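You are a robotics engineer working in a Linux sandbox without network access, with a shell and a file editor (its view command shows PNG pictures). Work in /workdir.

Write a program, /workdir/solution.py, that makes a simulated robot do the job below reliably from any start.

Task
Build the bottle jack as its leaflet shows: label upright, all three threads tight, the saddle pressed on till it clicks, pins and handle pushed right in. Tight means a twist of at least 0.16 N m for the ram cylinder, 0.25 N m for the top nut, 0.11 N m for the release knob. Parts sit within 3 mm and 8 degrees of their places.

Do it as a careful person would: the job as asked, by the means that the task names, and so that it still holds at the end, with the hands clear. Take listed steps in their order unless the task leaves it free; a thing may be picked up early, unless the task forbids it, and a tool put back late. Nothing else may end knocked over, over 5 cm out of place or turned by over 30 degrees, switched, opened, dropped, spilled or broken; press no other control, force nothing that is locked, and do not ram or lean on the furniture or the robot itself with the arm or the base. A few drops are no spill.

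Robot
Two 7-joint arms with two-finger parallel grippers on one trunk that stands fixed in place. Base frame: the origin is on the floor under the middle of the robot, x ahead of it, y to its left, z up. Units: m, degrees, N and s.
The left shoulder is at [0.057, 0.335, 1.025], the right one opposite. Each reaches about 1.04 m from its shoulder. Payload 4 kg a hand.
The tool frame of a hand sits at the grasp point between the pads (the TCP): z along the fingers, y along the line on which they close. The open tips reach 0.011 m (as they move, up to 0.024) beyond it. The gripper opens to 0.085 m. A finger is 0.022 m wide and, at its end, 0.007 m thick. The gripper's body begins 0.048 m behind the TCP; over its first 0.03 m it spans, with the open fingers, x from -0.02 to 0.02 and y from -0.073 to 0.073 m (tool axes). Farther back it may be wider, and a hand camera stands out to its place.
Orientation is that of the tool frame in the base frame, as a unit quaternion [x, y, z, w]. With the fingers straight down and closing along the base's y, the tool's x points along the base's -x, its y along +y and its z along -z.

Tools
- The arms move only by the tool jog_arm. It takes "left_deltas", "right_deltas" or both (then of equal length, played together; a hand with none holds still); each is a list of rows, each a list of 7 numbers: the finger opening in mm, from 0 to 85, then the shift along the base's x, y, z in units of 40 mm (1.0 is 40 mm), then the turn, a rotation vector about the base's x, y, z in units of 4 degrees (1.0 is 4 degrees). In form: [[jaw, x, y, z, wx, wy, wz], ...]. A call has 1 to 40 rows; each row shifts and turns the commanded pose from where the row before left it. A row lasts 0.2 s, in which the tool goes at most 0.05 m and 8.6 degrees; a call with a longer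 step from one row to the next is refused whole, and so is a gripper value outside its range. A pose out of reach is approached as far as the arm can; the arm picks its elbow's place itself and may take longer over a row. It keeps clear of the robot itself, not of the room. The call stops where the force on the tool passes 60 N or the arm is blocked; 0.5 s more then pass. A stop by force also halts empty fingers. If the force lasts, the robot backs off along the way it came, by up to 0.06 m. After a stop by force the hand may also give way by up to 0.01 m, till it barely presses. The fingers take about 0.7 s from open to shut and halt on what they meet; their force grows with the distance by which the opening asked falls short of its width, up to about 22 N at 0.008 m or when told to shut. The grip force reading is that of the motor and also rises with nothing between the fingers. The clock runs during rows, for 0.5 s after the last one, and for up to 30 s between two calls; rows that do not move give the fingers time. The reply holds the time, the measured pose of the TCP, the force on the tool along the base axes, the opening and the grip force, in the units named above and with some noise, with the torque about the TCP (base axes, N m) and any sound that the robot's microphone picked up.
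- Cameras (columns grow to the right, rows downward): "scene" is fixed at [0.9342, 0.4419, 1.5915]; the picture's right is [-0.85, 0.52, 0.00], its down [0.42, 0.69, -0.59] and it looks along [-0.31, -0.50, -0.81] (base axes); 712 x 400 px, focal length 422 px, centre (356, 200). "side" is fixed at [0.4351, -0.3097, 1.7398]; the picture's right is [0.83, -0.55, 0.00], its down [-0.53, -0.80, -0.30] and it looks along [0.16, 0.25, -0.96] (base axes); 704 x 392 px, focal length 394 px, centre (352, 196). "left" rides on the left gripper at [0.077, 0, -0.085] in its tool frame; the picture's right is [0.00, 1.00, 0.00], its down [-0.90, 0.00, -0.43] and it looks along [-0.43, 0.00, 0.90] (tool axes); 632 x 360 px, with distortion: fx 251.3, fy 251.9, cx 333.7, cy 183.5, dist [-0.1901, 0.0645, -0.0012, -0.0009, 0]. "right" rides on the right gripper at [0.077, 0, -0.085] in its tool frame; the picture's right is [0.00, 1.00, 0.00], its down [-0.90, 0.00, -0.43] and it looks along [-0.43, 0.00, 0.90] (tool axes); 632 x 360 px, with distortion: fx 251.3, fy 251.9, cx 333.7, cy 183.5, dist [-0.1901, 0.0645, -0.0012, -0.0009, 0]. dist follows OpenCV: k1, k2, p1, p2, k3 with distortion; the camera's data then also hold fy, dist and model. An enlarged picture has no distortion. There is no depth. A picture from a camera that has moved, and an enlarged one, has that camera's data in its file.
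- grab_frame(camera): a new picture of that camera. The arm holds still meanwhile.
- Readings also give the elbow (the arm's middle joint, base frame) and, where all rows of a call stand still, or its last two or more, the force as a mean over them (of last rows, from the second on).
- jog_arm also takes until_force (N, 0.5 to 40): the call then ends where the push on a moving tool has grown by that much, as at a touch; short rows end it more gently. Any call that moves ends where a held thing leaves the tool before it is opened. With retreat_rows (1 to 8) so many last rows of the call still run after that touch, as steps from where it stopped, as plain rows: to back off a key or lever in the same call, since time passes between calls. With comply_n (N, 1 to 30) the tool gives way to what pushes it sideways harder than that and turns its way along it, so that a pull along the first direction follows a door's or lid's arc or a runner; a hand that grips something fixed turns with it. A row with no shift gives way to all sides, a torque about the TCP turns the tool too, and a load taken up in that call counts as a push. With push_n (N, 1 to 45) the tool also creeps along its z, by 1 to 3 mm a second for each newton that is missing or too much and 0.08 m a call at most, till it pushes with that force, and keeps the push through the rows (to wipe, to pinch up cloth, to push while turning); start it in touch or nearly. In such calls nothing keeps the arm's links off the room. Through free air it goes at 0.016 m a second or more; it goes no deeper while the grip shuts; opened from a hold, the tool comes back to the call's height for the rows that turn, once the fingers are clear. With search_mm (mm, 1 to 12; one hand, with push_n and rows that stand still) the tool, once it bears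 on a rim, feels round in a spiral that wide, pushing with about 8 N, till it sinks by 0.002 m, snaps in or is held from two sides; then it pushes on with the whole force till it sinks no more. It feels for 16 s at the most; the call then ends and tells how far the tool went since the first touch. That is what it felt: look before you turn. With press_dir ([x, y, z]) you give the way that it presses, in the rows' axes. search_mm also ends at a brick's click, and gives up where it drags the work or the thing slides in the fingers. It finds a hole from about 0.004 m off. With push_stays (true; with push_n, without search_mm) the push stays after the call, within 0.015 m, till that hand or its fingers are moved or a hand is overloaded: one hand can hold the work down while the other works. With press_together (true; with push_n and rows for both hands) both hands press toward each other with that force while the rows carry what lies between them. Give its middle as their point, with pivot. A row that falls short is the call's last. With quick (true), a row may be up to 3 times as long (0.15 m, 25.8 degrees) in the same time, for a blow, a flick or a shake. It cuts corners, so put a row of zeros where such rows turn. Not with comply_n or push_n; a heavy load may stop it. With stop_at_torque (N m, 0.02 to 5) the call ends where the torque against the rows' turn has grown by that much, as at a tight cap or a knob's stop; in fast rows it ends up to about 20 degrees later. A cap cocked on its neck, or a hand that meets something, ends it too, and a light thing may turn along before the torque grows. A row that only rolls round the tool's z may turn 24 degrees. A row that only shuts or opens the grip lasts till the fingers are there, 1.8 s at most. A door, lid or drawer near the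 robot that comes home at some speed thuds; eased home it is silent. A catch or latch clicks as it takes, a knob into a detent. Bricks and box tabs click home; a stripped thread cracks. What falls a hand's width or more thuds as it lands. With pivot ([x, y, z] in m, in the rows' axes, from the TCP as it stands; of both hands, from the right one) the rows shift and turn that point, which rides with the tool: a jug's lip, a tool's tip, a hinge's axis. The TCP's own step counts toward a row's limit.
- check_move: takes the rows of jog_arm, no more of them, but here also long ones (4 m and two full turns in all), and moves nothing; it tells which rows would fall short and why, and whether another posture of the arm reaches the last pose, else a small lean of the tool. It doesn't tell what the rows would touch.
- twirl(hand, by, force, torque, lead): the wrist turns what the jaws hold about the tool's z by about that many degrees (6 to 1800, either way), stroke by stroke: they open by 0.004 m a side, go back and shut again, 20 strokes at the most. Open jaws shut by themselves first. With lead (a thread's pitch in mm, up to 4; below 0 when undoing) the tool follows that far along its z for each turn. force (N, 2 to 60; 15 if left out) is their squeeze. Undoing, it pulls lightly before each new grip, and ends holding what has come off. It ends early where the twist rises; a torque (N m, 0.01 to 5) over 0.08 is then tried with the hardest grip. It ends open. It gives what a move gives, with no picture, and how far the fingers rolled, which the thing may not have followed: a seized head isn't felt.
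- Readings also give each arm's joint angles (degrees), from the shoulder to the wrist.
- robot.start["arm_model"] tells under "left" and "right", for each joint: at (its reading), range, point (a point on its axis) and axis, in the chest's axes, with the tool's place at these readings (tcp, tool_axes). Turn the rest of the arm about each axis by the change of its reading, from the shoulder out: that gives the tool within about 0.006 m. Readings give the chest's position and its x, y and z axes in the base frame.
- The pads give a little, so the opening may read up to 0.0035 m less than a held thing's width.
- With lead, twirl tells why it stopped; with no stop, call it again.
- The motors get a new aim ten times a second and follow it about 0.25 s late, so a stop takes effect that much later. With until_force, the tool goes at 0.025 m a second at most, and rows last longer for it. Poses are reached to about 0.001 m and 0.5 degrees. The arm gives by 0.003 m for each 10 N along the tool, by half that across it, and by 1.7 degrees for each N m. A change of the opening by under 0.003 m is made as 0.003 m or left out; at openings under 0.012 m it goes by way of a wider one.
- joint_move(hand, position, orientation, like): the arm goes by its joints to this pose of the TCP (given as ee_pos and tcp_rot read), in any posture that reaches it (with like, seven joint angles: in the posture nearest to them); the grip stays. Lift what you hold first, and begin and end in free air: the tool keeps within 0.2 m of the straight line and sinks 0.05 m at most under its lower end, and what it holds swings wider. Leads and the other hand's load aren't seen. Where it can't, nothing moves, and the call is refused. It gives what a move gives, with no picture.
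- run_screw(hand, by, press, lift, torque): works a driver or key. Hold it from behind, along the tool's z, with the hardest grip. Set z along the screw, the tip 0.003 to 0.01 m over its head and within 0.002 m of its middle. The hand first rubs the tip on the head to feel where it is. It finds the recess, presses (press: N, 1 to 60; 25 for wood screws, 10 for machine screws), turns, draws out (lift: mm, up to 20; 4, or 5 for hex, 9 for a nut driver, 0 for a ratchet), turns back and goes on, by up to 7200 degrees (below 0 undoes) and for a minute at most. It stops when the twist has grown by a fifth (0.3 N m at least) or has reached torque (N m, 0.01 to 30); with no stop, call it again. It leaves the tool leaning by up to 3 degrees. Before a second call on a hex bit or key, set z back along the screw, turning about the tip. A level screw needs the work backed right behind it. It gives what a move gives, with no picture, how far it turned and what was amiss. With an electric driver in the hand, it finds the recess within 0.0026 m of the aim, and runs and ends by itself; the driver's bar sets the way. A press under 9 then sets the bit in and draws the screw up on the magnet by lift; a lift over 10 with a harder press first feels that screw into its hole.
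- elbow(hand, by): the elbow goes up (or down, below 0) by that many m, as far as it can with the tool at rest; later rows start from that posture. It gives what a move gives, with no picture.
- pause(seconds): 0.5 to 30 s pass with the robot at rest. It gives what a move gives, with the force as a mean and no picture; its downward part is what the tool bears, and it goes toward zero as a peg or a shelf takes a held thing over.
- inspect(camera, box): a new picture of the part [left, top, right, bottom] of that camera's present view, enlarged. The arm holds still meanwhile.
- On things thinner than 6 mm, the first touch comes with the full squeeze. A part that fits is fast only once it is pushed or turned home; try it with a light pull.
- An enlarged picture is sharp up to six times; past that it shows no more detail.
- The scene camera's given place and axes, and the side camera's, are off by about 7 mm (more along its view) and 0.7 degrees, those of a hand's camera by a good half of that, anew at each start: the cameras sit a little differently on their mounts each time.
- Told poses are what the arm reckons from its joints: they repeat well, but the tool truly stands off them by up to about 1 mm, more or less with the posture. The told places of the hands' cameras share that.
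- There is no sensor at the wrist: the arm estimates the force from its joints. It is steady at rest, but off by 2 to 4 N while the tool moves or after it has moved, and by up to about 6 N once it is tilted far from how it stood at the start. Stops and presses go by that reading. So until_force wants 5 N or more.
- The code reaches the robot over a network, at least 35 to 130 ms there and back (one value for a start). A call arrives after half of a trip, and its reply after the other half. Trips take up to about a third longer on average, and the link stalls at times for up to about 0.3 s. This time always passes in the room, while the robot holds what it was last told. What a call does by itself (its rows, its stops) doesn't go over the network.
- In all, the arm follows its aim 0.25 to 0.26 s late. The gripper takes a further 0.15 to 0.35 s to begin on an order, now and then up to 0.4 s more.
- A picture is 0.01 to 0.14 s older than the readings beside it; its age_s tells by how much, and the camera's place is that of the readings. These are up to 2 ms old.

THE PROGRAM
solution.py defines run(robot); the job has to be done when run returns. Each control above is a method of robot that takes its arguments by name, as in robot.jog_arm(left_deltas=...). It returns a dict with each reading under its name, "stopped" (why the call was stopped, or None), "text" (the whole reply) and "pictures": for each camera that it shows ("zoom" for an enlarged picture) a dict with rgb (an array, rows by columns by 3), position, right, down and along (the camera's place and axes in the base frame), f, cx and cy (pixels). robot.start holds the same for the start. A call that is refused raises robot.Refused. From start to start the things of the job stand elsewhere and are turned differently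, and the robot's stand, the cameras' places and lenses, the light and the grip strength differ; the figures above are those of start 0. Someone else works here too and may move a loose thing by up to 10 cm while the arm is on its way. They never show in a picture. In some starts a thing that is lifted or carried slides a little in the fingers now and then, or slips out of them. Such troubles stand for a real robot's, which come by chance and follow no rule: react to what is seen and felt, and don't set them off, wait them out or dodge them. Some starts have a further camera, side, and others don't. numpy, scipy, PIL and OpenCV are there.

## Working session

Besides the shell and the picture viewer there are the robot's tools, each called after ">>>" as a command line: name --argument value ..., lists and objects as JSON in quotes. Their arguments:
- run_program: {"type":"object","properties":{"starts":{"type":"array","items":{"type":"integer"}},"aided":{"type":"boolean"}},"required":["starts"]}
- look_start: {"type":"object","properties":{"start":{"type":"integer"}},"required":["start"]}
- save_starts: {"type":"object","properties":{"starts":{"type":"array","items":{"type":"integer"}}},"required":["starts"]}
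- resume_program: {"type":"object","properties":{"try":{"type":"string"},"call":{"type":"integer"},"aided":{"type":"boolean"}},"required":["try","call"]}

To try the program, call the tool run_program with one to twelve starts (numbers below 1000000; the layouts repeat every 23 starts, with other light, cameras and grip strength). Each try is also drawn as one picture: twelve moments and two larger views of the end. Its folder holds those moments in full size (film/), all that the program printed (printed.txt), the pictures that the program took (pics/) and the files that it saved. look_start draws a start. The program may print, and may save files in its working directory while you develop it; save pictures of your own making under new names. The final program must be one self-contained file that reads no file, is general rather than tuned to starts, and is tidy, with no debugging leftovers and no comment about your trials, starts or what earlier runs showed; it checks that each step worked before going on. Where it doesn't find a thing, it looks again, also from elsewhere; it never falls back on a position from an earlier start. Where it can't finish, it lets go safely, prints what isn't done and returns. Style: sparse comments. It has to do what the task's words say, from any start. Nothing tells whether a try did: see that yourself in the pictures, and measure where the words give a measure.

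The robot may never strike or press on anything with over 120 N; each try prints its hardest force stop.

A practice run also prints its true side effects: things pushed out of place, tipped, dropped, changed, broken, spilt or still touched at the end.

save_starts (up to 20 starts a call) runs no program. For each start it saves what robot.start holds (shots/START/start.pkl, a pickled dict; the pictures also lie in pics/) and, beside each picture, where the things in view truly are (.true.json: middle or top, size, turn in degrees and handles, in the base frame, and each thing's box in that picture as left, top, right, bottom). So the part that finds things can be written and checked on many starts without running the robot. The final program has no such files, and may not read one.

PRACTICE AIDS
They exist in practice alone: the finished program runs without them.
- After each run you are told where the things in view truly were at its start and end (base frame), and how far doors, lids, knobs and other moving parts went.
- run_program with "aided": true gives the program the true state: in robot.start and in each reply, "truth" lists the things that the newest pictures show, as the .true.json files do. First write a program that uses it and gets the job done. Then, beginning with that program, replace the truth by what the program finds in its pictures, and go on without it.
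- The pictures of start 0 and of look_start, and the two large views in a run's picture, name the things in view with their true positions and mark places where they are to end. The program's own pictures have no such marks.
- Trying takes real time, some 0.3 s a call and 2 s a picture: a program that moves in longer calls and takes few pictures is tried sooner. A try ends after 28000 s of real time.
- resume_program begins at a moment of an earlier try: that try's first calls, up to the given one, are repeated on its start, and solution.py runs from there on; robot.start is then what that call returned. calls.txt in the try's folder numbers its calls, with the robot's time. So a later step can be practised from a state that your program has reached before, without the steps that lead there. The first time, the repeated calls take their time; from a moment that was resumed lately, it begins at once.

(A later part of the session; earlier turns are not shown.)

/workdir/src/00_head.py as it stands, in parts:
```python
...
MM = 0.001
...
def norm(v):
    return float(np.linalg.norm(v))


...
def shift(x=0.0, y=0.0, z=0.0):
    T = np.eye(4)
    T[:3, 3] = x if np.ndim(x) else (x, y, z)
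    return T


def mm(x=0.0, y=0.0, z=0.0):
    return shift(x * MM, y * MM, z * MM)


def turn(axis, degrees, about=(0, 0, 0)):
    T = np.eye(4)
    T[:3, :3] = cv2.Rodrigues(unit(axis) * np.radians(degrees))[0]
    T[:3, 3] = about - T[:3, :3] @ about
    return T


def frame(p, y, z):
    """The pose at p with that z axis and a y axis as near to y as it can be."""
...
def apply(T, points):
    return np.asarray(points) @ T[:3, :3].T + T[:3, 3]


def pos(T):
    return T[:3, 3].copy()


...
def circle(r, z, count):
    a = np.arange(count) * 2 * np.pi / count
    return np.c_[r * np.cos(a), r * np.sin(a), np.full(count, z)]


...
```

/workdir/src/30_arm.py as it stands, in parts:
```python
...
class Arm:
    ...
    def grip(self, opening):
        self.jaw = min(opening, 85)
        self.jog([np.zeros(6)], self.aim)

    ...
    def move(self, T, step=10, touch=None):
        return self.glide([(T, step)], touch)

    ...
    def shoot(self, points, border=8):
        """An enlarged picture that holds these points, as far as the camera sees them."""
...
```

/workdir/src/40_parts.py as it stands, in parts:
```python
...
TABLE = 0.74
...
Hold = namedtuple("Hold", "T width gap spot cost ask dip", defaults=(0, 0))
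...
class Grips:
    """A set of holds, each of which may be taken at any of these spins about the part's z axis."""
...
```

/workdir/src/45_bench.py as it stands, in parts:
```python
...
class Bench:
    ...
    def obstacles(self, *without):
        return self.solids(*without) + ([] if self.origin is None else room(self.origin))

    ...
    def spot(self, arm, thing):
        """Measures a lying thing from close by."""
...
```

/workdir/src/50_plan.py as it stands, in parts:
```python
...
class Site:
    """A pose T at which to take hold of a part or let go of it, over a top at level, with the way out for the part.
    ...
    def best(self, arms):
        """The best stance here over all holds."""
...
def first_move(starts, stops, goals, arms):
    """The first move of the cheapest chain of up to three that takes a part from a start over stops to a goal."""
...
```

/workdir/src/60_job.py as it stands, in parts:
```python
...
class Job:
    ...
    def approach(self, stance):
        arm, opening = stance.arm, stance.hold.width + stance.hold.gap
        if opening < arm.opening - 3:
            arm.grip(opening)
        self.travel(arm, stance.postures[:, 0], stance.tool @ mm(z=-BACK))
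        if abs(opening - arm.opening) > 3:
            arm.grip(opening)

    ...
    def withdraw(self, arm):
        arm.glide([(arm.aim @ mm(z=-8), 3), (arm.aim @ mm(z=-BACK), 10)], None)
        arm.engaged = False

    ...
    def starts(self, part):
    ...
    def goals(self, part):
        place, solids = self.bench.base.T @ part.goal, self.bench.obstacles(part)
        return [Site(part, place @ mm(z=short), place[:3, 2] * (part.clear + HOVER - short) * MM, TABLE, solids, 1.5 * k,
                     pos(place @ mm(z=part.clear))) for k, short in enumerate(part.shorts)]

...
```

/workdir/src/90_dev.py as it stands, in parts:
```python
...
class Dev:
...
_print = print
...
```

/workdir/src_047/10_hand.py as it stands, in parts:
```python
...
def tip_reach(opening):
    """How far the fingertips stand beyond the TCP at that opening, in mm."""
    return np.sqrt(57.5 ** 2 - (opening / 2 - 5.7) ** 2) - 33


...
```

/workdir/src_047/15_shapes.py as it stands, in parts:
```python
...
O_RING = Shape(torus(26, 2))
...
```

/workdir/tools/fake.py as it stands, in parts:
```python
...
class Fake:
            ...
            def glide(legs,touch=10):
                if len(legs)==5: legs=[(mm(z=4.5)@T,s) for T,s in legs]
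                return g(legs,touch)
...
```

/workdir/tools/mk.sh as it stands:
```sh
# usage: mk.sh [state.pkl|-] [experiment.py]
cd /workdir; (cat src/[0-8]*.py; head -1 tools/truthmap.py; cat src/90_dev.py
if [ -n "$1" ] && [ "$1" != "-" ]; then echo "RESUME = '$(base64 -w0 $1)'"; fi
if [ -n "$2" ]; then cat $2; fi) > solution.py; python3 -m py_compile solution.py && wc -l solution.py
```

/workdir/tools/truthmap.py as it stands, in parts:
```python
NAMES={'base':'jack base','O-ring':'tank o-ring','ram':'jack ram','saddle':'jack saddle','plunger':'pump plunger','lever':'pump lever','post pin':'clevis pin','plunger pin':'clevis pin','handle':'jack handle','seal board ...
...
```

View /tmp/m.png

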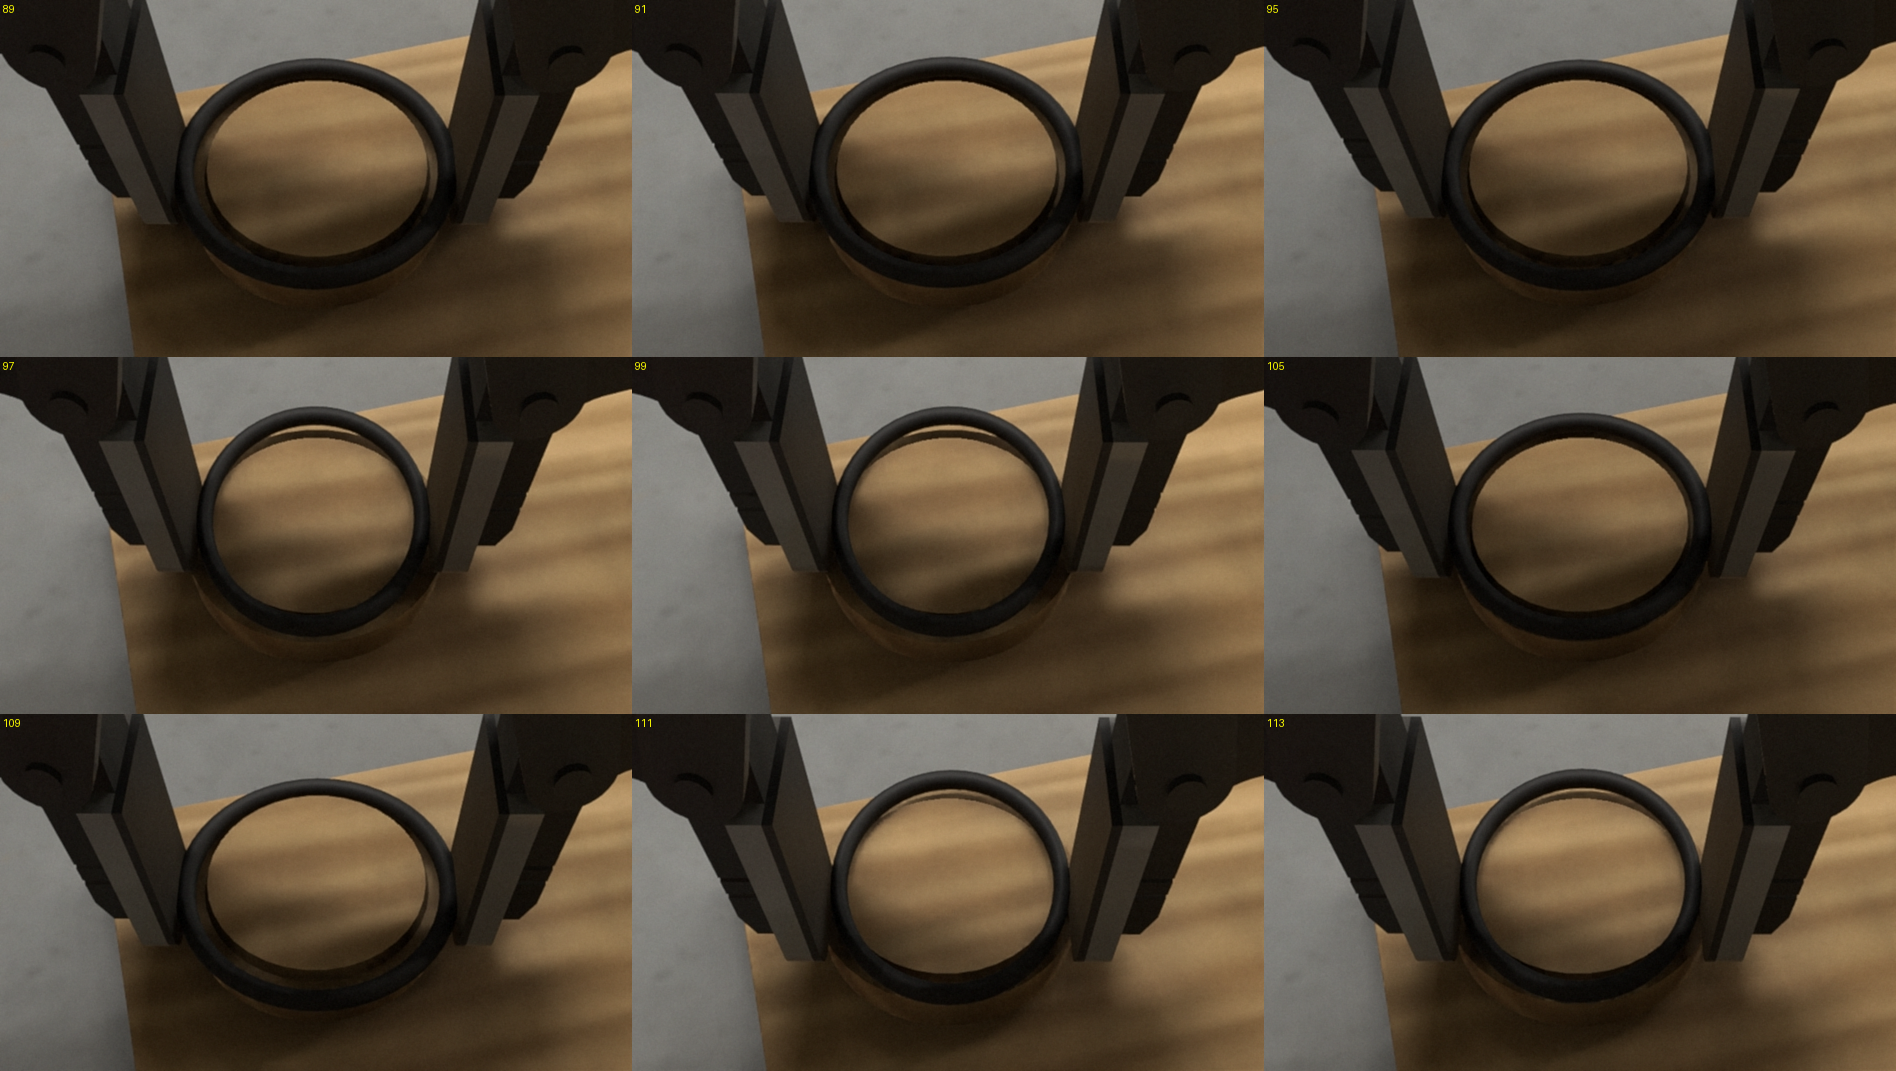

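```bash
cd /workdir && cat > exp/r6.py <<'E'
def tr(part):
    ts = [t for t in Dev.now if t["name"] == NAMES.get(part.name, part.name)]
    return np.r_[np.array(ts[0]["centre"]) * 1000, ts[0]["tilt"]] if ts else np.zeros(4)
def snap(arm, part, c):
    arm.shoot(apply(shift(c), circle(0.036 if part.shape is O_RING else 0.025, 0, 12)), 10); return tr(part)
def EXPERIMENT(job):
    b = job.bench; arm = job.arms[0]
    for name, w, asks in (("O-ring", 56, (50, 46)), ("wiper ring", 33, (28, 24))):
        part = b.things[name]
        if w < 50:
            m = first_move(job.starts(part), [], job.goals(part), job.arms); arm, st = m.pick.arm, m.pick
            job.approach(st); b.spot(arm, part)
        F = frame(pos(part.T), arm.T[:3, 1] * (1, 1, 0), Z); c = pos(F); home = snap(arm, part, c)
        for level, ask in product((-0.5, -3, -0.5), asks):
            tool = F @ mm(z=level) @ turn(Y, 180) @ mm(z=-tip_reach(w)); out = []
            def show(tag): 
                t = snap(arm, part, c + Z * (arm.T[2, 3] - tool[2, 3])) - home; out.append(f"{tag} o{arm.opening:.0f}/{arm.squeeze:.0f} h{(arm.T[2, 3] - tool[2, 3]) * 1000:.0f} r{t[2]:.0f}"); return t[2]
            arm.move(mm(z=5) @ tool, 4); arm.move(tool, 1.5); arm.grip(ask); show("shut")
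            for z in (1.5, 3, 4.5):
                if arm.opening > ask + 2: arm.move(mm(z=z) @ tool, 1); show("up")
            arm.move(mm(z=15) @ tool, 2)
            if arm.stop: arm.move(mm(z=15) @ tool, 2)
            if show("high") > 6:
                arm.glide([(mm(z=z) @ tool, 12) for z in (27, 15) * 3], None); arm.move(mm(z=15) @ tool, 4)
                r = show("shaken")
                if r > 6: arm.move(mm(z=3.5 - r) @ arm.aim, 2)
            arm.grip(w + 9); _print(Dev.calls, level, ask, " | ".join(out))
            if norm((snap(arm, part, c) - home)[:3]) > 2.9: _print("off seat", tr(part) - home); break
        job.withdraw(arm)
E
sh tools/mk.sh runs/051_start8/state_84.pkl exp/r6.py
```

```text
2058 solution.py
```

>>> resume_program --try "051_start8" --call 84 --aided true

```text
start 8: the program ran to its end; ended at 162 s after 54 calls; force stops 0; side effects: none; picture: runs/053_start8/film.png
truly, at the start (base frame, m): tank o-ring middle [0.465, 0.191, 0.769], turned -96.0 degrees; oil tank middle [0.696, -0.006, 0.79], turned -179.0 degrees; jack ram middle [0.575, 0.276, 0.82], turned -96.0 degrees; wiper ring middle [0.487, 0.284, 0.769], turned -96.0 degrees; pump plunger middle [0.6, -0.177, 0.786], turned -88.0 degrees; pump lever middle [0.407, -0.05, 0.753], turned -65.0 degrees; clevis pin middle [0.479, -0.185, 0.775], turned -88.0 degrees; clevis pin middle [0.481, -0.243, 0.775], turned -88.0 degrees; jack handle middle [0.566, -0.309, 0.778], turned 2.0 degrees; ram cylinder middle [0.647, 0.382, 0.756], turned -12.0 degrees; top nut middle [0.557, 0.185, 0.771], turned -96.0 degrees; jack saddle middle [0.623, -0.107, 0.75], turned -88.0 degrees; release knob middle [0.68, -0.077, 0.753], turned -46.0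 degrees; jack parts board middle [0.564, -0.244, 0.759], turned -88.0 degrees; jack base middle [0.589, 0.01, 0.788], turned -90.0 degrees; paste tin middle [0.559, 0.476, 0.749], turned -90.0 degrees
truly, at the end (base frame, m): tank o-ring middle [0.462, 0.189, 0.77], turned -94.0 degrees; oil tank middle [0.696, -0.006, 0.79], turned -179.0 degrees; jack ram middle [0.576, 0.276, 0.82], turned -97.0 degrees; wiper ring middle [0.494, 0.278, 0.768], turned -97.0 degrees; pump plunger middle [0.6, -0.177, 0.786], turned -88.0 degrees; pump lever middle [0.407, -0.05, 0.753], turned -65.0 degrees; clevis pin middle [0.479, -0.185, 0.775], turned -88.0 degrees; clevis pin middle [0.481, -0.243, 0.775], turned -88.0 degrees; jack handle middle [0.566, -0.309, 0.778], turned 2.0 degrees; ram cylinder middle [0.647, 0.382, 0.756], turned -12.0 degrees; top nut middle [0.557, 0.186, 0.771], turned -97.0 degrees; jack saddle middle [0.623, -0.107, 0.75], turned -88.0 degrees; release knob middle [0.68, -0.077, 0.753], turned -46.0 degrees; jack parts board middle [0.562, 0.226, 0.755], turned -97.0 degrees; o-ring carton middle [0.459, 0.476, 0.75], turned -4.0 degrees; paste tin middle [0.559, 0.476, 0.749], turned -90.0 degrees
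96 -0.5 50 shut o56/23 h-0 r0 | up o55/19 h1 r0 | up o50/1 h5 r0 | high o50/0 h14 r0
107 -0.5 46 shut o56/36 h-1 r1 | up o48/0 h1 r2 | high o46/0 h15 r0
117 -3 50 shut o56/23 h-0 r0 | up o46/0 h4 r2 | high o51/0 h15 r1
off seat [-3. -2.  1.  4.]
136 -0.5 28 shut o33/24 h-0 r0 | up o26/0 h1 r-1 | high o26/0 h15 r-1
off seat [ 6. -6. -1. 32.]
done 0 calls 138 clock 162 real 53
```

```bash
cd /workdir && cat > exp/r7.py <<'E'
def tr(part):
    ts = [t for t in Dev.now if t["name"] == NAMES.get(part.name, part.name)]
    return np.r_[np.array(ts[0]["centre"]) * 1000, ts[0]["tilt"]] if ts else np.zeros(4)
def snap(arm, part, c):
    arm.shoot(apply(shift(c), circle(0.04 if part.shape is O_RING else 0.028, 0, 12)), 10); return tr(part)
def EXPERIMENT(job):
    b = job.bench; arm = job.arms[0]
    for name, wall, outer, R, r in (("O-ring", 6.4, 28, 26.75, 22.5), ("wiper ring", 10, 16.7, 15.4, 11.5)):
        part = b.things[name]
        if wall > 7:
            m = first_move(job.starts(part), [], job.goals(part), job.arms); arm, st = m.pick.arm, m.pick
            job.approach(st); b.spot(arm, part)
        F = frame(pos(part.T), arm.T[:3, 1] * (1, 1, 0), Z); c = pos(F); home = snap(arm, part, c)
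        def rel(): t = snap(arm, part, c) - home; return np.r_[(t[:3] @ F[:3, :3]).round(), t[3]]
        for theta, inside in ((30, 1), (20, 1), (30, 2), (30, 0), (20, 2)):
            o = 30
            def tip(y, z): return F @ mm(0, y, z - 1) @ turn(X, -theta) @ mm(0, -o / 2) @ turn(Y, 180) @ mm(z=-tip_reach(o))
            arm.grip(o); arm.glide([(tip(R + 4, 8), 5), (tip(R + 2.5, -3), 2)], 8)
            arm.glide([(tip(R - inside + 1.5, -2.5), 1), (tip(R - inside - 2.5, 4), 0.7), (tip(r - 2, 4.5), 1)], None); f = arm.force
            k = Dev.calls + 1; t1 = rel(); arm.move(tip(r, 12), 3); t2 = rel()
            _print(k, name[:2], theta, inside, f, t1, t2)
            if t2[1] > -2.5: continue
            G = F @ mm(t2[0], t2[1], 3)
            tool = G @ mm(0, outer - wall / 2, -0.2) @ turn(Y, 180) @ mm(z=-tip_reach(wall))
            arm.move(mm(z=10) @ tool, 4); arm.grip(wall + 8); arm.move(mm(z=-3) @ tool, 1, 6); z0 = (arm.T[2, 3] - tool[2, 3]) * 1000
            arm.grip(0); o1 = arm.opening; k = Dev.calls + 1; rel(); arm.move(mm(z=12) @ tool, 2)
            arm.glide([(mm(z=z) @ tool, 12) for z in (27, 12) * 3], None); t3 = rel()
            _print(k, f"   z{z0:.1f} o{o1:.1f}>{arm.opening:.1f}", t3)
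            if arm.opening < 3: break
            back = shift(F[:3, :3] @ np.r_[-t3[:2], 0] * MM) @ tool
            arm.glide([(mm(z=5) @ back, 3), (back, 1)], 6); arm.grip(wall + 5); arm.move(mm(z=12) @ back, 3)
            if norm(rel()[:3]) > 2.6: _print("off seat", rel()); break
        job.withdraw(arm)
E
sh tools/mk.sh runs/051_start8/state_84.pkl exp/r7.py
```

```text
2062 solution.py
```

>>> resume_program --try "051_start8" --call 84 --aided true

```text
start 8: the program ran to its end; ended at 187 s after 55 calls; force stops 0; side effects: none; picture: runs/054_start8/film.png
truly, at the start (base frame, m): tank o-ring middle [0.465, 0.191, 0.769], turned -96.0 degrees; oil tank middle [0.696, -0.006, 0.79], turned -179.0 degrees; jack ram middle [0.575, 0.276, 0.82], turned -96.0 degrees; wiper ring middle [0.487, 0.284, 0.769], turned -96.0 degrees; pump plunger middle [0.6, -0.177, 0.786], turned -88.0 degrees; pump lever middle [0.407, -0.05, 0.753], turned -65.0 degrees; clevis pin middle [0.479, -0.185, 0.775], turned -88.0 degrees; clevis pin middle [0.481, -0.243, 0.775], turned -88.0 degrees; jack handle middle [0.566, -0.309, 0.778], turned 2.0 degrees; ram cylinder middle [0.647, 0.382, 0.756], turned -12.0 degrees; top nut middle [0.557, 0.185, 0.771], turned -96.0 degrees; jack saddle middle [0.623, -0.107, 0.75], turned -88.0 degrees; release knob middle [0.68, -0.077, 0.753], turned -46.0 degrees; jack parts board middle [0.564, -0.244, 0.759], turned -88.0 degrees; jack base middle [0.589, 0.01, 0.788], turned -90.0 degrees; paste tin middle [0.559, 0.476, 0.749], turned -90.0 degrees
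truly, at the end (base frame, m): tank o-ring middle [0.465, 0.192, 0.769], turned -97.0 degrees; oil tank middle [0.696, -0.006, 0.79], turned -179.0 degrees; jack ram middle [0.575, 0.276, 0.82], turned -96.0 degrees; wiper ring middle [0.489, 0.282, 0.769], turned -92.0 degrees; pump plunger middle [0.6, -0.177, 0.786], turned -88.0 degrees; pump lever middle [0.407, -0.05, 0.753], turned -65.0 degrees; clevis pin middle [0.479, -0.185, 0.775], turned -88.0 degrees; clevis pin middle [0.481, -0.243, 0.775], turned -88.0 degrees; jack handle middle [0.566, -0.309, 0.778], turned 2.0 degrees; ram cylinder middle [0.647, 0.382, 0.756], turned -12.0 degrees; top nut middle [0.557, 0.185, 0.771], turned -96.0 degrees; jack saddle middle [0.623, -0.107, 0.75], turned -88.0 degrees; release knob middle [0.68, -0.077, 0.753], turned -46.0 degrees; jack parts board middle [0.561, 0.225, 0.755], turned -96.0 degrees; o-ring carton middle [0.459, 0.476, 0.75], turned -4.0 degrees; paste tin middle [0.559, 0.476, 0.749], turned -90.0 degrees
89 O- 30 1 [-0.7 -1.3 -0.4] [ 1. -2.  0.  0.] [ 1. -2.  0.  0.]
95 O- 20 1 [-0.3 -0.1  0.6] [ 1. -2.  0.  0.] [ 1. -2.  0.  0.]
101 O- 30 2 [-0.2  0.1 -1.8] [ 1. -2.  0.  0.] [ 1. -2.  0.  0.]
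107 O- 30 0 [-2.3  0.1 -0.5] [ 1. -2.  0.  0.] [ 1. -2.  0.  0.]
113 O- 20 2 [-0.2 -0.2  0.7] [ 1. -2.  0.  0.] [ 1. -2.  0.  0.]
128 wi 30 1 [-4.3  3.4 -2. ] [ 0. -3.  0.  0.] [ 0. -3.  0.  0.]
135    z-1.3 o0.0>0.0 [ 0. -3.  0.  0.]
done 0 calls 139 clock 187 real 54
```

```bash
cd /workdir && export OMP_NUM_THREADS=1 OPENBLAS_NUM_THREADS=1; python3 tools/rec.py 054_start8 89 95 101 128 130 135; cat runs/054_start8/log.txt | cut -c1-200 | tail
```

```text
count 18 17
 123   164  spot wiper ring s0.86/0.86x1 moved [ 0.7 -0.3 -0.1] e[-0.4 -0.9  0.5] y-96 t0
 136   182    jog_arm stopped in row 3 (left hand): the held thing left the tool; the commanded pose is now the  [] [[-1.0, 0.1, -0.7]]
```

View /tmp/m.png

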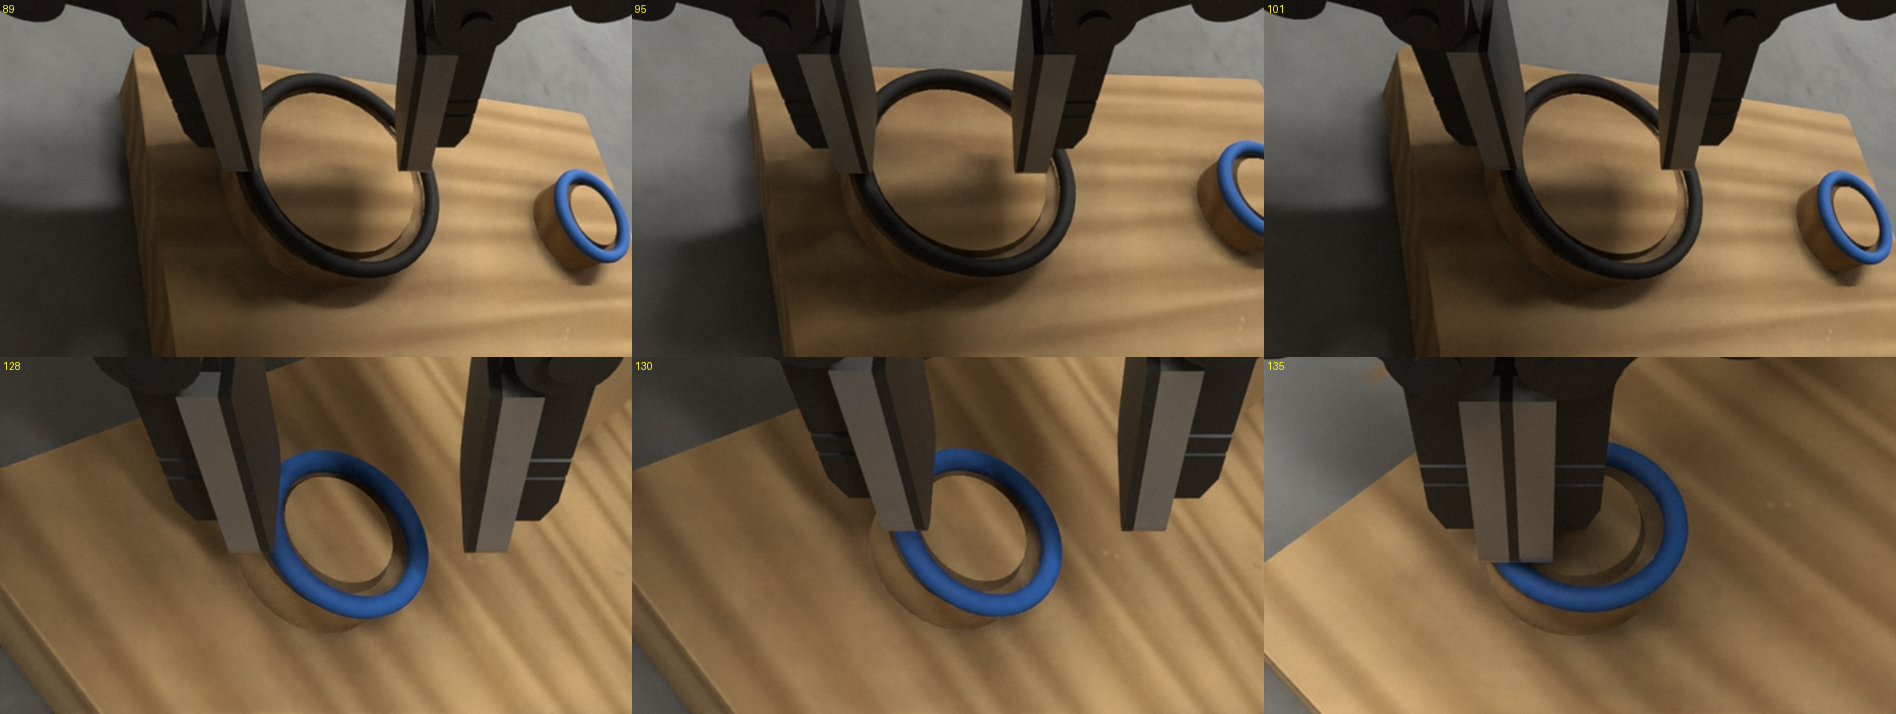

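```bash
cd /workdir && cat > exp/r8.py <<'E'
def tr(part):
    ts = [t for t in Dev.now if t["name"] == NAMES.get(part.name, part.name)]
    return np.r_[np.array(ts[0]["centre"]) * 1000, ts[0]["tilt"]] if ts else np.zeros(4)
def snap(arm, part, c):
    arm.shoot(apply(shift(c), circle(0.036 if part.shape is O_RING else 0.024, 0, 12)), 10); return tr(part)
def EXPERIMENT(job):
    b = job.bench; job.withdraw(job.arms[0])
    for name, mid, r in (("O-ring", 26, 22.5), ("wiper ring", 14.6, 11)):
        part = b.things[name]
        for theta, phi in ((35, 40), (35, 25), (25, 40), (15, 40)):
            t = np.radians(theta); u = (mid + 1.5) * np.cos(t) - 2 * np.sin(t); n = r * np.sin(t) + 3 * np.cos(t)
            holds = [Hold(turn(X, -s * theta) @ mm(0, s * u, n + 5) @ turn(Y, 180 + phi) @ mm(11, 0, -tip_reach(4)), 4, 9, Y * s * mid * MM, 0) for s in (1, -1)]
            st = Site(part, part.T, np.zeros(3), TABLE, b.obstacles(part), grips=Grips(holds)).best(job.arms); arm = st.arm
            if not arm: _print(name, theta, phi, "no stance"); continue
            before = part.T; job.approach(st); b.spot(arm, part); c = pos(part.T)
            over = shift(c - pos(before)) @ st.tool; home = snap(arm, part, c)
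            down = over[:3, :3] @ (-np.sin(np.radians(phi)), 0, np.cos(np.radians(phi))) * MM
            def rel(): return snap(arm, part, c + Z * max(arm.T[2, 3] - over[2, 3], 0)) - home
            for back, ask in ((2, 0), (1, 0)):
                arm.grip(13); arm.glide([(shift(-down * 6) @ over, 5), (over, 2)], 9); ok = arm.move(shift(down * 11) @ over, 1, 5)
                d0 = (pos(arm.T) - pos(over)) @ down / MM ** 2; f0 = arm.force[2]
                tool = shift(down * (d0 - back + 1)) @ over; arm.move(tool, 1)
                arm.grip(ask); o1 = arm.opening; d1 = (pos(arm.T) - pos(over)) @ down / MM ** 2; k = Dev.calls + 1; t1 = rel(); arm.move(mm(z=12) @ tool, 2)
                arm.glide([(mm(z=z) @ tool, 12) for z in (27, 12) * 3], None); t3 = rel()
                _print(k, name[:2], theta, phi, f"d{d0:.1f} f{f0} d{d1:.1f} o{o1:.1f}>{arm.opening:.1f}", t1, t3)
                if arm.opening > 2:
                    put = shift(np.r_[-t3[:2], 0] * MM) @ tool
                    arm.glide([(mm(z=5) @ put, 3), (mm(z=1) @ put, 1)], 6); arm.grip(13); arm.move(mm(z=12) @ put, 3)
                if norm(rel()[:3]) > 3.3: _print("off seat", rel()); break
            else:
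                job.withdraw(arm); continue
            job.withdraw(arm); break
E
sh tools/mk.sh runs/051_start8/state_84.pkl exp/r8.py
```

```text
2061 solution.py
```

>>> resume_program --try "051_start8" --call 84 --aided true

```text
start 8: the program ran to its end; ended at 344 s after 160 calls; force stops 0; side effects: none; picture: runs/055_start8/film.png
truly, at the start (base frame, m): tank o-ring middle [0.465, 0.191, 0.769], turned -96.0 degrees; oil tank middle [0.696, -0.006, 0.79], turned -179.0 degrees; jack ram middle [0.575, 0.276, 0.82], turned -96.0 degrees; wiper ring middle [0.487, 0.284, 0.769], turned -96.0 degrees; pump plunger middle [0.6, -0.177, 0.786], turned -88.0 degrees; pump lever middle [0.407, -0.05, 0.753], turned -65.0 degrees; clevis pin middle [0.479, -0.185, 0.775], turned -88.0 degrees; clevis pin middle [0.481, -0.243, 0.775], turned -88.0 degrees; jack handle middle [0.566, -0.309, 0.778], turned 2.0 degrees; ram cylinder middle [0.647, 0.382, 0.756], turned -12.0 degrees; top nut middle [0.557, 0.185, 0.771], turned -96.0 degrees; jack saddle middle [0.623, -0.107, 0.75], turned -88.0 degrees; release knob middle [0.68, -0.077, 0.753], turned -46.0 degrees; jack parts board middle [0.564, -0.244, 0.759], turned -88.0 degrees; jack base middle [0.589, 0.01, 0.788], turned -90.0 degrees; paste tin middle [0.559, 0.476, 0.749], turned -90.0 degrees
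truly, at the end (base frame, m): tank o-ring middle [0.478, 0.203, 0.767], turned -122.0 degrees; oil tank middle [0.696, -0.006, 0.79], turned -179.0 degrees; jack ram middle [0.575, 0.276, 0.82], turned -97.0 degrees; wiper ring middle [0.492, 0.285, 0.769], turned -107.0 degrees; pump plunger middle [0.6, -0.177, 0.786], turned -88.0 degrees; pump lever middle [0.407, -0.05, 0.753], turned -65.0 degrees; clevis pin middle [0.479, -0.185, 0.775], turned -88.0 degrees; clevis pin middle [0.481, -0.243, 0.775], turned -88.0 degrees; jack handle middle [0.566, -0.309, 0.778], turned 2.0 degrees; ram cylinder middle [0.647, 0.382, 0.756], turned -12.0 degrees; top nut middle [0.556, 0.186, 0.771], turned -97.0 degrees; jack saddle middle [0.623, -0.107, 0.75], turned -88.0 degrees; release knob middle [0.68, -0.077, 0.753], turned -46.0 degrees; jack parts board middle [0.561, 0.225, 0.755], turned -97.0 degrees; jack base middle [0.589, 0.01, 0.788], turned -90.0 degrees; o-ring carton middle [0.459, 0.476, 0.75], turned -4.0 degrees
truly, parts that move: seal kit box inner wall turns from 90 (shut) to 0 (open) degrees: -0 at the start, -0 to -0 on the way, -0 at the end; seal kit box left front ear turns from 90 (shut) to 0 (open) degrees: -0 at the start, -0 to -0 on the way, -0 at the end
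99 O- 35 40 d9.7 f2.8 d7.0 o3.9>3.9 [0. 0. 0. 0.] [-1.  0. 10.  0.]
112 O- 35 40 d10.0 f1.6 d7.0 o3.9>3.9 [0. 0. 0. 0.] [-1.  0.  8.  0.]
135 O- 35 25 d8.9 f0.1 d7.2 o3.9>3.9 [ 0. -1.  0.  0.] [ 0. -1. 10.  1.]
148 O- 35 25 d9.1 f3.0 d7.5 o3.9>3.9 [0. 0. 0. 0.] [ 0. -2. 10.  0.]
167 O- 25 40 d8.0 f2.5 d6.6 o3.9>3.9 [ 1. -1.  0.  0.] [ 1. -1. 11.  0.]
180 O- 25 40 d8.4 f2.2 d7.2 o3.9>3.9 [0. 0. 0. 0.] [ 0. -1. 11.  0.]
206 O- 15 40 d7.1 f2.7 d6.3 o0.0>0.0 [14. 12. -2. 16.] [14. 12. -2. 16.]
off seat [14. 12. -2. 16.]
222 wi 35 40 d8.9 f2.5 d6.7 o3.9>3.9 [ 0. -1.  0.  2.] [ 0. -1. 12.  2.]
235 wi 35 40 d9.2 f2.2 d6.9 o3.9>3.9 [-1. -1.  0.  0.] [-1.  0.  9.  0.]
off seat [ 4.  1.  0. 10.]
done 0 calls 244 clock 344 real 235
```

```bash
cd /workdir && export OMP_NUM_THREADS=1 OPENBLAS_NUM_THREADS=1; grep spot runs/055_start8/log.txt | cut -c1-140; python3 tools/rec.py 055_start8 92 99 102 135 138 170 214 222 225
```

```text
  92   122  spot O-ring s0.8/0.8x1 moved [ 0.2 -0.3 -0. ] e[-0.2 -0.6  0.1] y-96 t0
 128   182  spot O-ring s0.88/0.88x1 moved [ 0.7 -0.1 -0.1] e[ 0.4 -0.7  0.1] y-95 t0
 160   224  spot O-ring s0.84/0.84x1 moved [ 0.   1.2 -0. ] e[0.5 0.5 0.1] y-94 t0
 199   286  spot O-ring s0.84/0.84x1 moved [-0.1  0.   0.1] e[0.4 0.5 0.2] y-94 t0
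 215   305  spot wiper ring s0.81/0.81x1 moved [ 1.8  0.4 -0.1] e[-0.3 -0.1  0.6] y-97 t0
count 40 39
```

View /tmp/m.png

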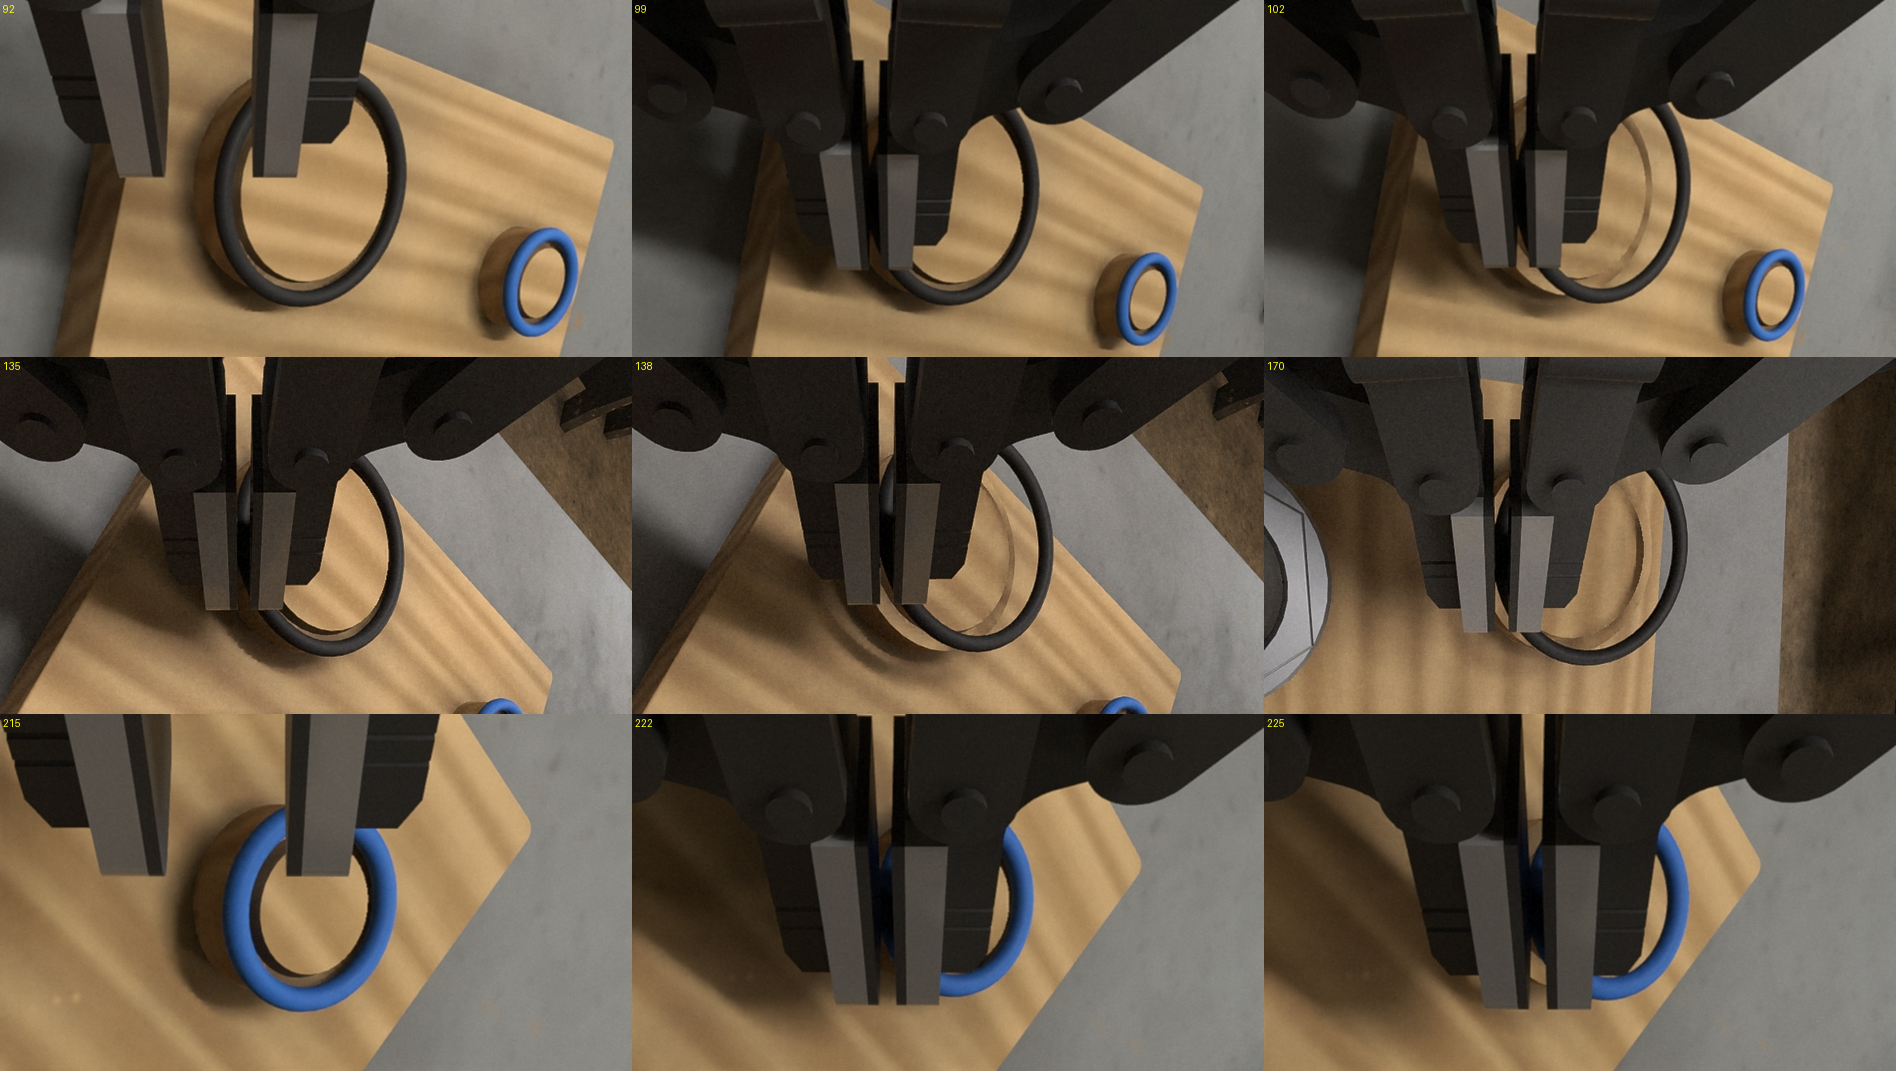

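```bash
cd /workdir && cat tools/ed.py && cat tools/fk.sh && sed -n 1,200p tools/fake.py
```

```text
def sub(f,*pairs):
    p='/workdir/src/'+f; s=open(p).read()
    for a,b in zip(pairs[::2],pairs[1::2]):
        assert s.count(a)==1,(f,s.count(a),a[:80]); s=s.replace(a,b)
    open(p,'w').write(s)
def between(f,a,b,new):
    p='/workdir/src/'+f; s=open(p).read(); assert s.count(a)==1,(f,s.count(a),a)
    i=s.index(a); j=s.index(b,i+1) if b else len(s); open(p,'w').write(s[:i]+new+s[j:])
export OMP_NUM_THREADS=1 OPENBLAS_NUM_THREADS=1
(timeout 560 python3 tools/fake.py $1 > /tmp/f1 2>&1 &  timeout 560 python3 tools/fake.py $2 >/tmp/f2 2>&1; wait); cat /tmp/f1 /tmp/f2 | grep -v "^Not done\|^   *[~^]" | uniq -c | cut -c6-${3:-330}
import sys,json,time,traceback; sys.path.insert(0,'tools')
from dev import *
exec(open('tools/truthmap.py').read())
class Fake:
    class Refused(Exception): pass
    def __init__(s,k):
        s.start=pickle.load(open(f'shots/{k}/start.pkl','rb')); s.r=dict(s.start); s.r['text']=''; s.time=0; s.calls=0
    def set(s,a,T,q,text=''):
        n=a.name; s.r.update({f'{n}_ee_pos':pos(T),f'{n}_tcp_rot':Rotation.from_matrix(T[:3,:3]).as_quat(),f'{n}_joint angles':q,'text':text,'stopped':None}); s.calls+=1; return s.r
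    def arm(s,n): return s.job.arms[n=='right']
    def jog_arm(s,left_deltas=None,right_deltas=None,until_force=None):
        a=s.arm('left' if left_deltas else 'right'); T=a.aim.copy(); q=a.q; rows=left_deltas or right_deltas; assert len(rows)<=40
        for r in rows:
            assert norm(r[1:4])*.04<=.05 and norm(r[4:])*4<=8.6
            p=pos(T)+np.array(r[1:4])*.04; T=from_twist(np.r_[0,0,0,np.radians(np.array(r[4:])*4)])@T; T[:3,3]=p
            for _ in range(4):
                (t,),(P,),(A,)=a.linkage.forward(q); J=np.r_[np.cross(A,pos(t)-P).T,0.15*A.T]
                q=q+np.degrees(J.T@np.linalg.solve(J@J.T+1e-4*np.eye(6),np.r_[pos(T)-pos(t),0.15*rotvec(T[:3,:3]@t[:3,:3].T)]))
            if a.linkage.reach(T)>0.733: print('   !reach',round(a.linkage.reach(T),3))
        if (np.abs(q)>np.abs(a.linkage.range).max(1)).any(): print('   !limit',q.round())
        s.time+=0.5+0.2*len(rows); jaw=rows[-1][0]
        s.r[f'{a.name}_opening']=(jaw if jaw else s.width)*MM
        return s.set(a,T,q,'heard: snap')
    def joint_move(s,hand,position,orientation,like):
        a=s.arm(hand); T=shift(position); T[:3,:3]=Rotation.from_quat(orientation).as_matrix(); s.time+=1+np.abs(like-a.q).max()/20
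        return s.set(a,T,np.array(like))
    def twirl(s,hand,**k):
        a=s.arm(hand); return s.set(a,a.T,a.q,'fingers rolled: 500 torque asked for')
def go(k):
    R=Fake(k); job=R.job=Job(R); b=job.bench; R.width=0
    tr=list({(t['name'],tuple(t['centre'])):t for f in glob.glob(f'shots/{k}/pics/*.true.json') for t in json.load(open(f))['things']}.values())
    TP=true_poses(tr,b.things)
    if 'base' not in TP: TP['base']=shift(*{0:(0.689,-0.04),1:(0.589,-0.09),2:(0.589,0.01),3:(0.589,0.01)}.get(k,(0.639,-0.04)),0.74)@mm(10,34)
    def survey(self,arms,due):
        if self.origin is None:
            for n,T in TP.items(): self.things[n].T=T
            self.origin=self.base.T
    def height(self,part,arms,around):
        P=self.base.T@part.goal; part.T=frame(pos(P),part.T[:3,1],P[:3,2]); return 0.
    Bench.survey=survey; Job.prepare=lambda s:[a.move(mm(z=1120-a.T[2,3]/MM)@a.aim,30) for a in s.arms]; Bench.spot=lambda *a:None; Bench.spot_base=lambda *a:None; Bench.spot_load=lambda *a:True
    Bench.spot_place=lambda self,arm:self.base.T@arm.load.goal; Bench.height=height
    Arm.calibrate=lambda s:True; Arm.shoot=lambda *a:None; Job.turn_label=lambda *a:None
    out=[]; plan,approach=Job.plan,Job.approach
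    def tl(T): return round(angle(T[:3,2],-Z))
    def p(self,part):
        t=time.time(); m=plan(self,part)
        out.append(f"{part.name.split()[-1][:4]}{'' if m.end.target is not None else '>'} {m.pick.arm.name[0]}{tl(m.pick.tool)}/{tl(m.place.tool)} {m.total:.1f}"+(f"[{time.time()-t:.0f}s]" if time.time()-t>2 else '')); return m
    def ap(self,st): R.width=st.hold.width; approach(self,st)
    class J(Job): plan=p; approach=ap
    job.__class__=J
    ins=Job.insert
    def insert(self,arm,site,stance):
        part=arm.load
        if part.shape is CYLINDER:
            g=arm.glide
            def glide(legs,touch=10):
                if len(legs)==5: legs=[(mm(z=4.5)@T,s) for T,s in legs]
                return g(legs,touch)
            arm.glide=glide; ins(self,arm,site,stance); del arm.glide
        else: ins(self,arm,site,stance)
    J.insert=insert
    t=time.time(); job.run(); print(k,f'cpu {time.time()-t:.0f}s robot {R.time:.0f}s calls {R.calls} drag',((pos(b.base.T)-pos(b.origin))*1000).round()[:2],'|'.join(out),flush=True)
if __name__=='__main__':
    for k in map(int,sys.argv[1:]): go(k)
```

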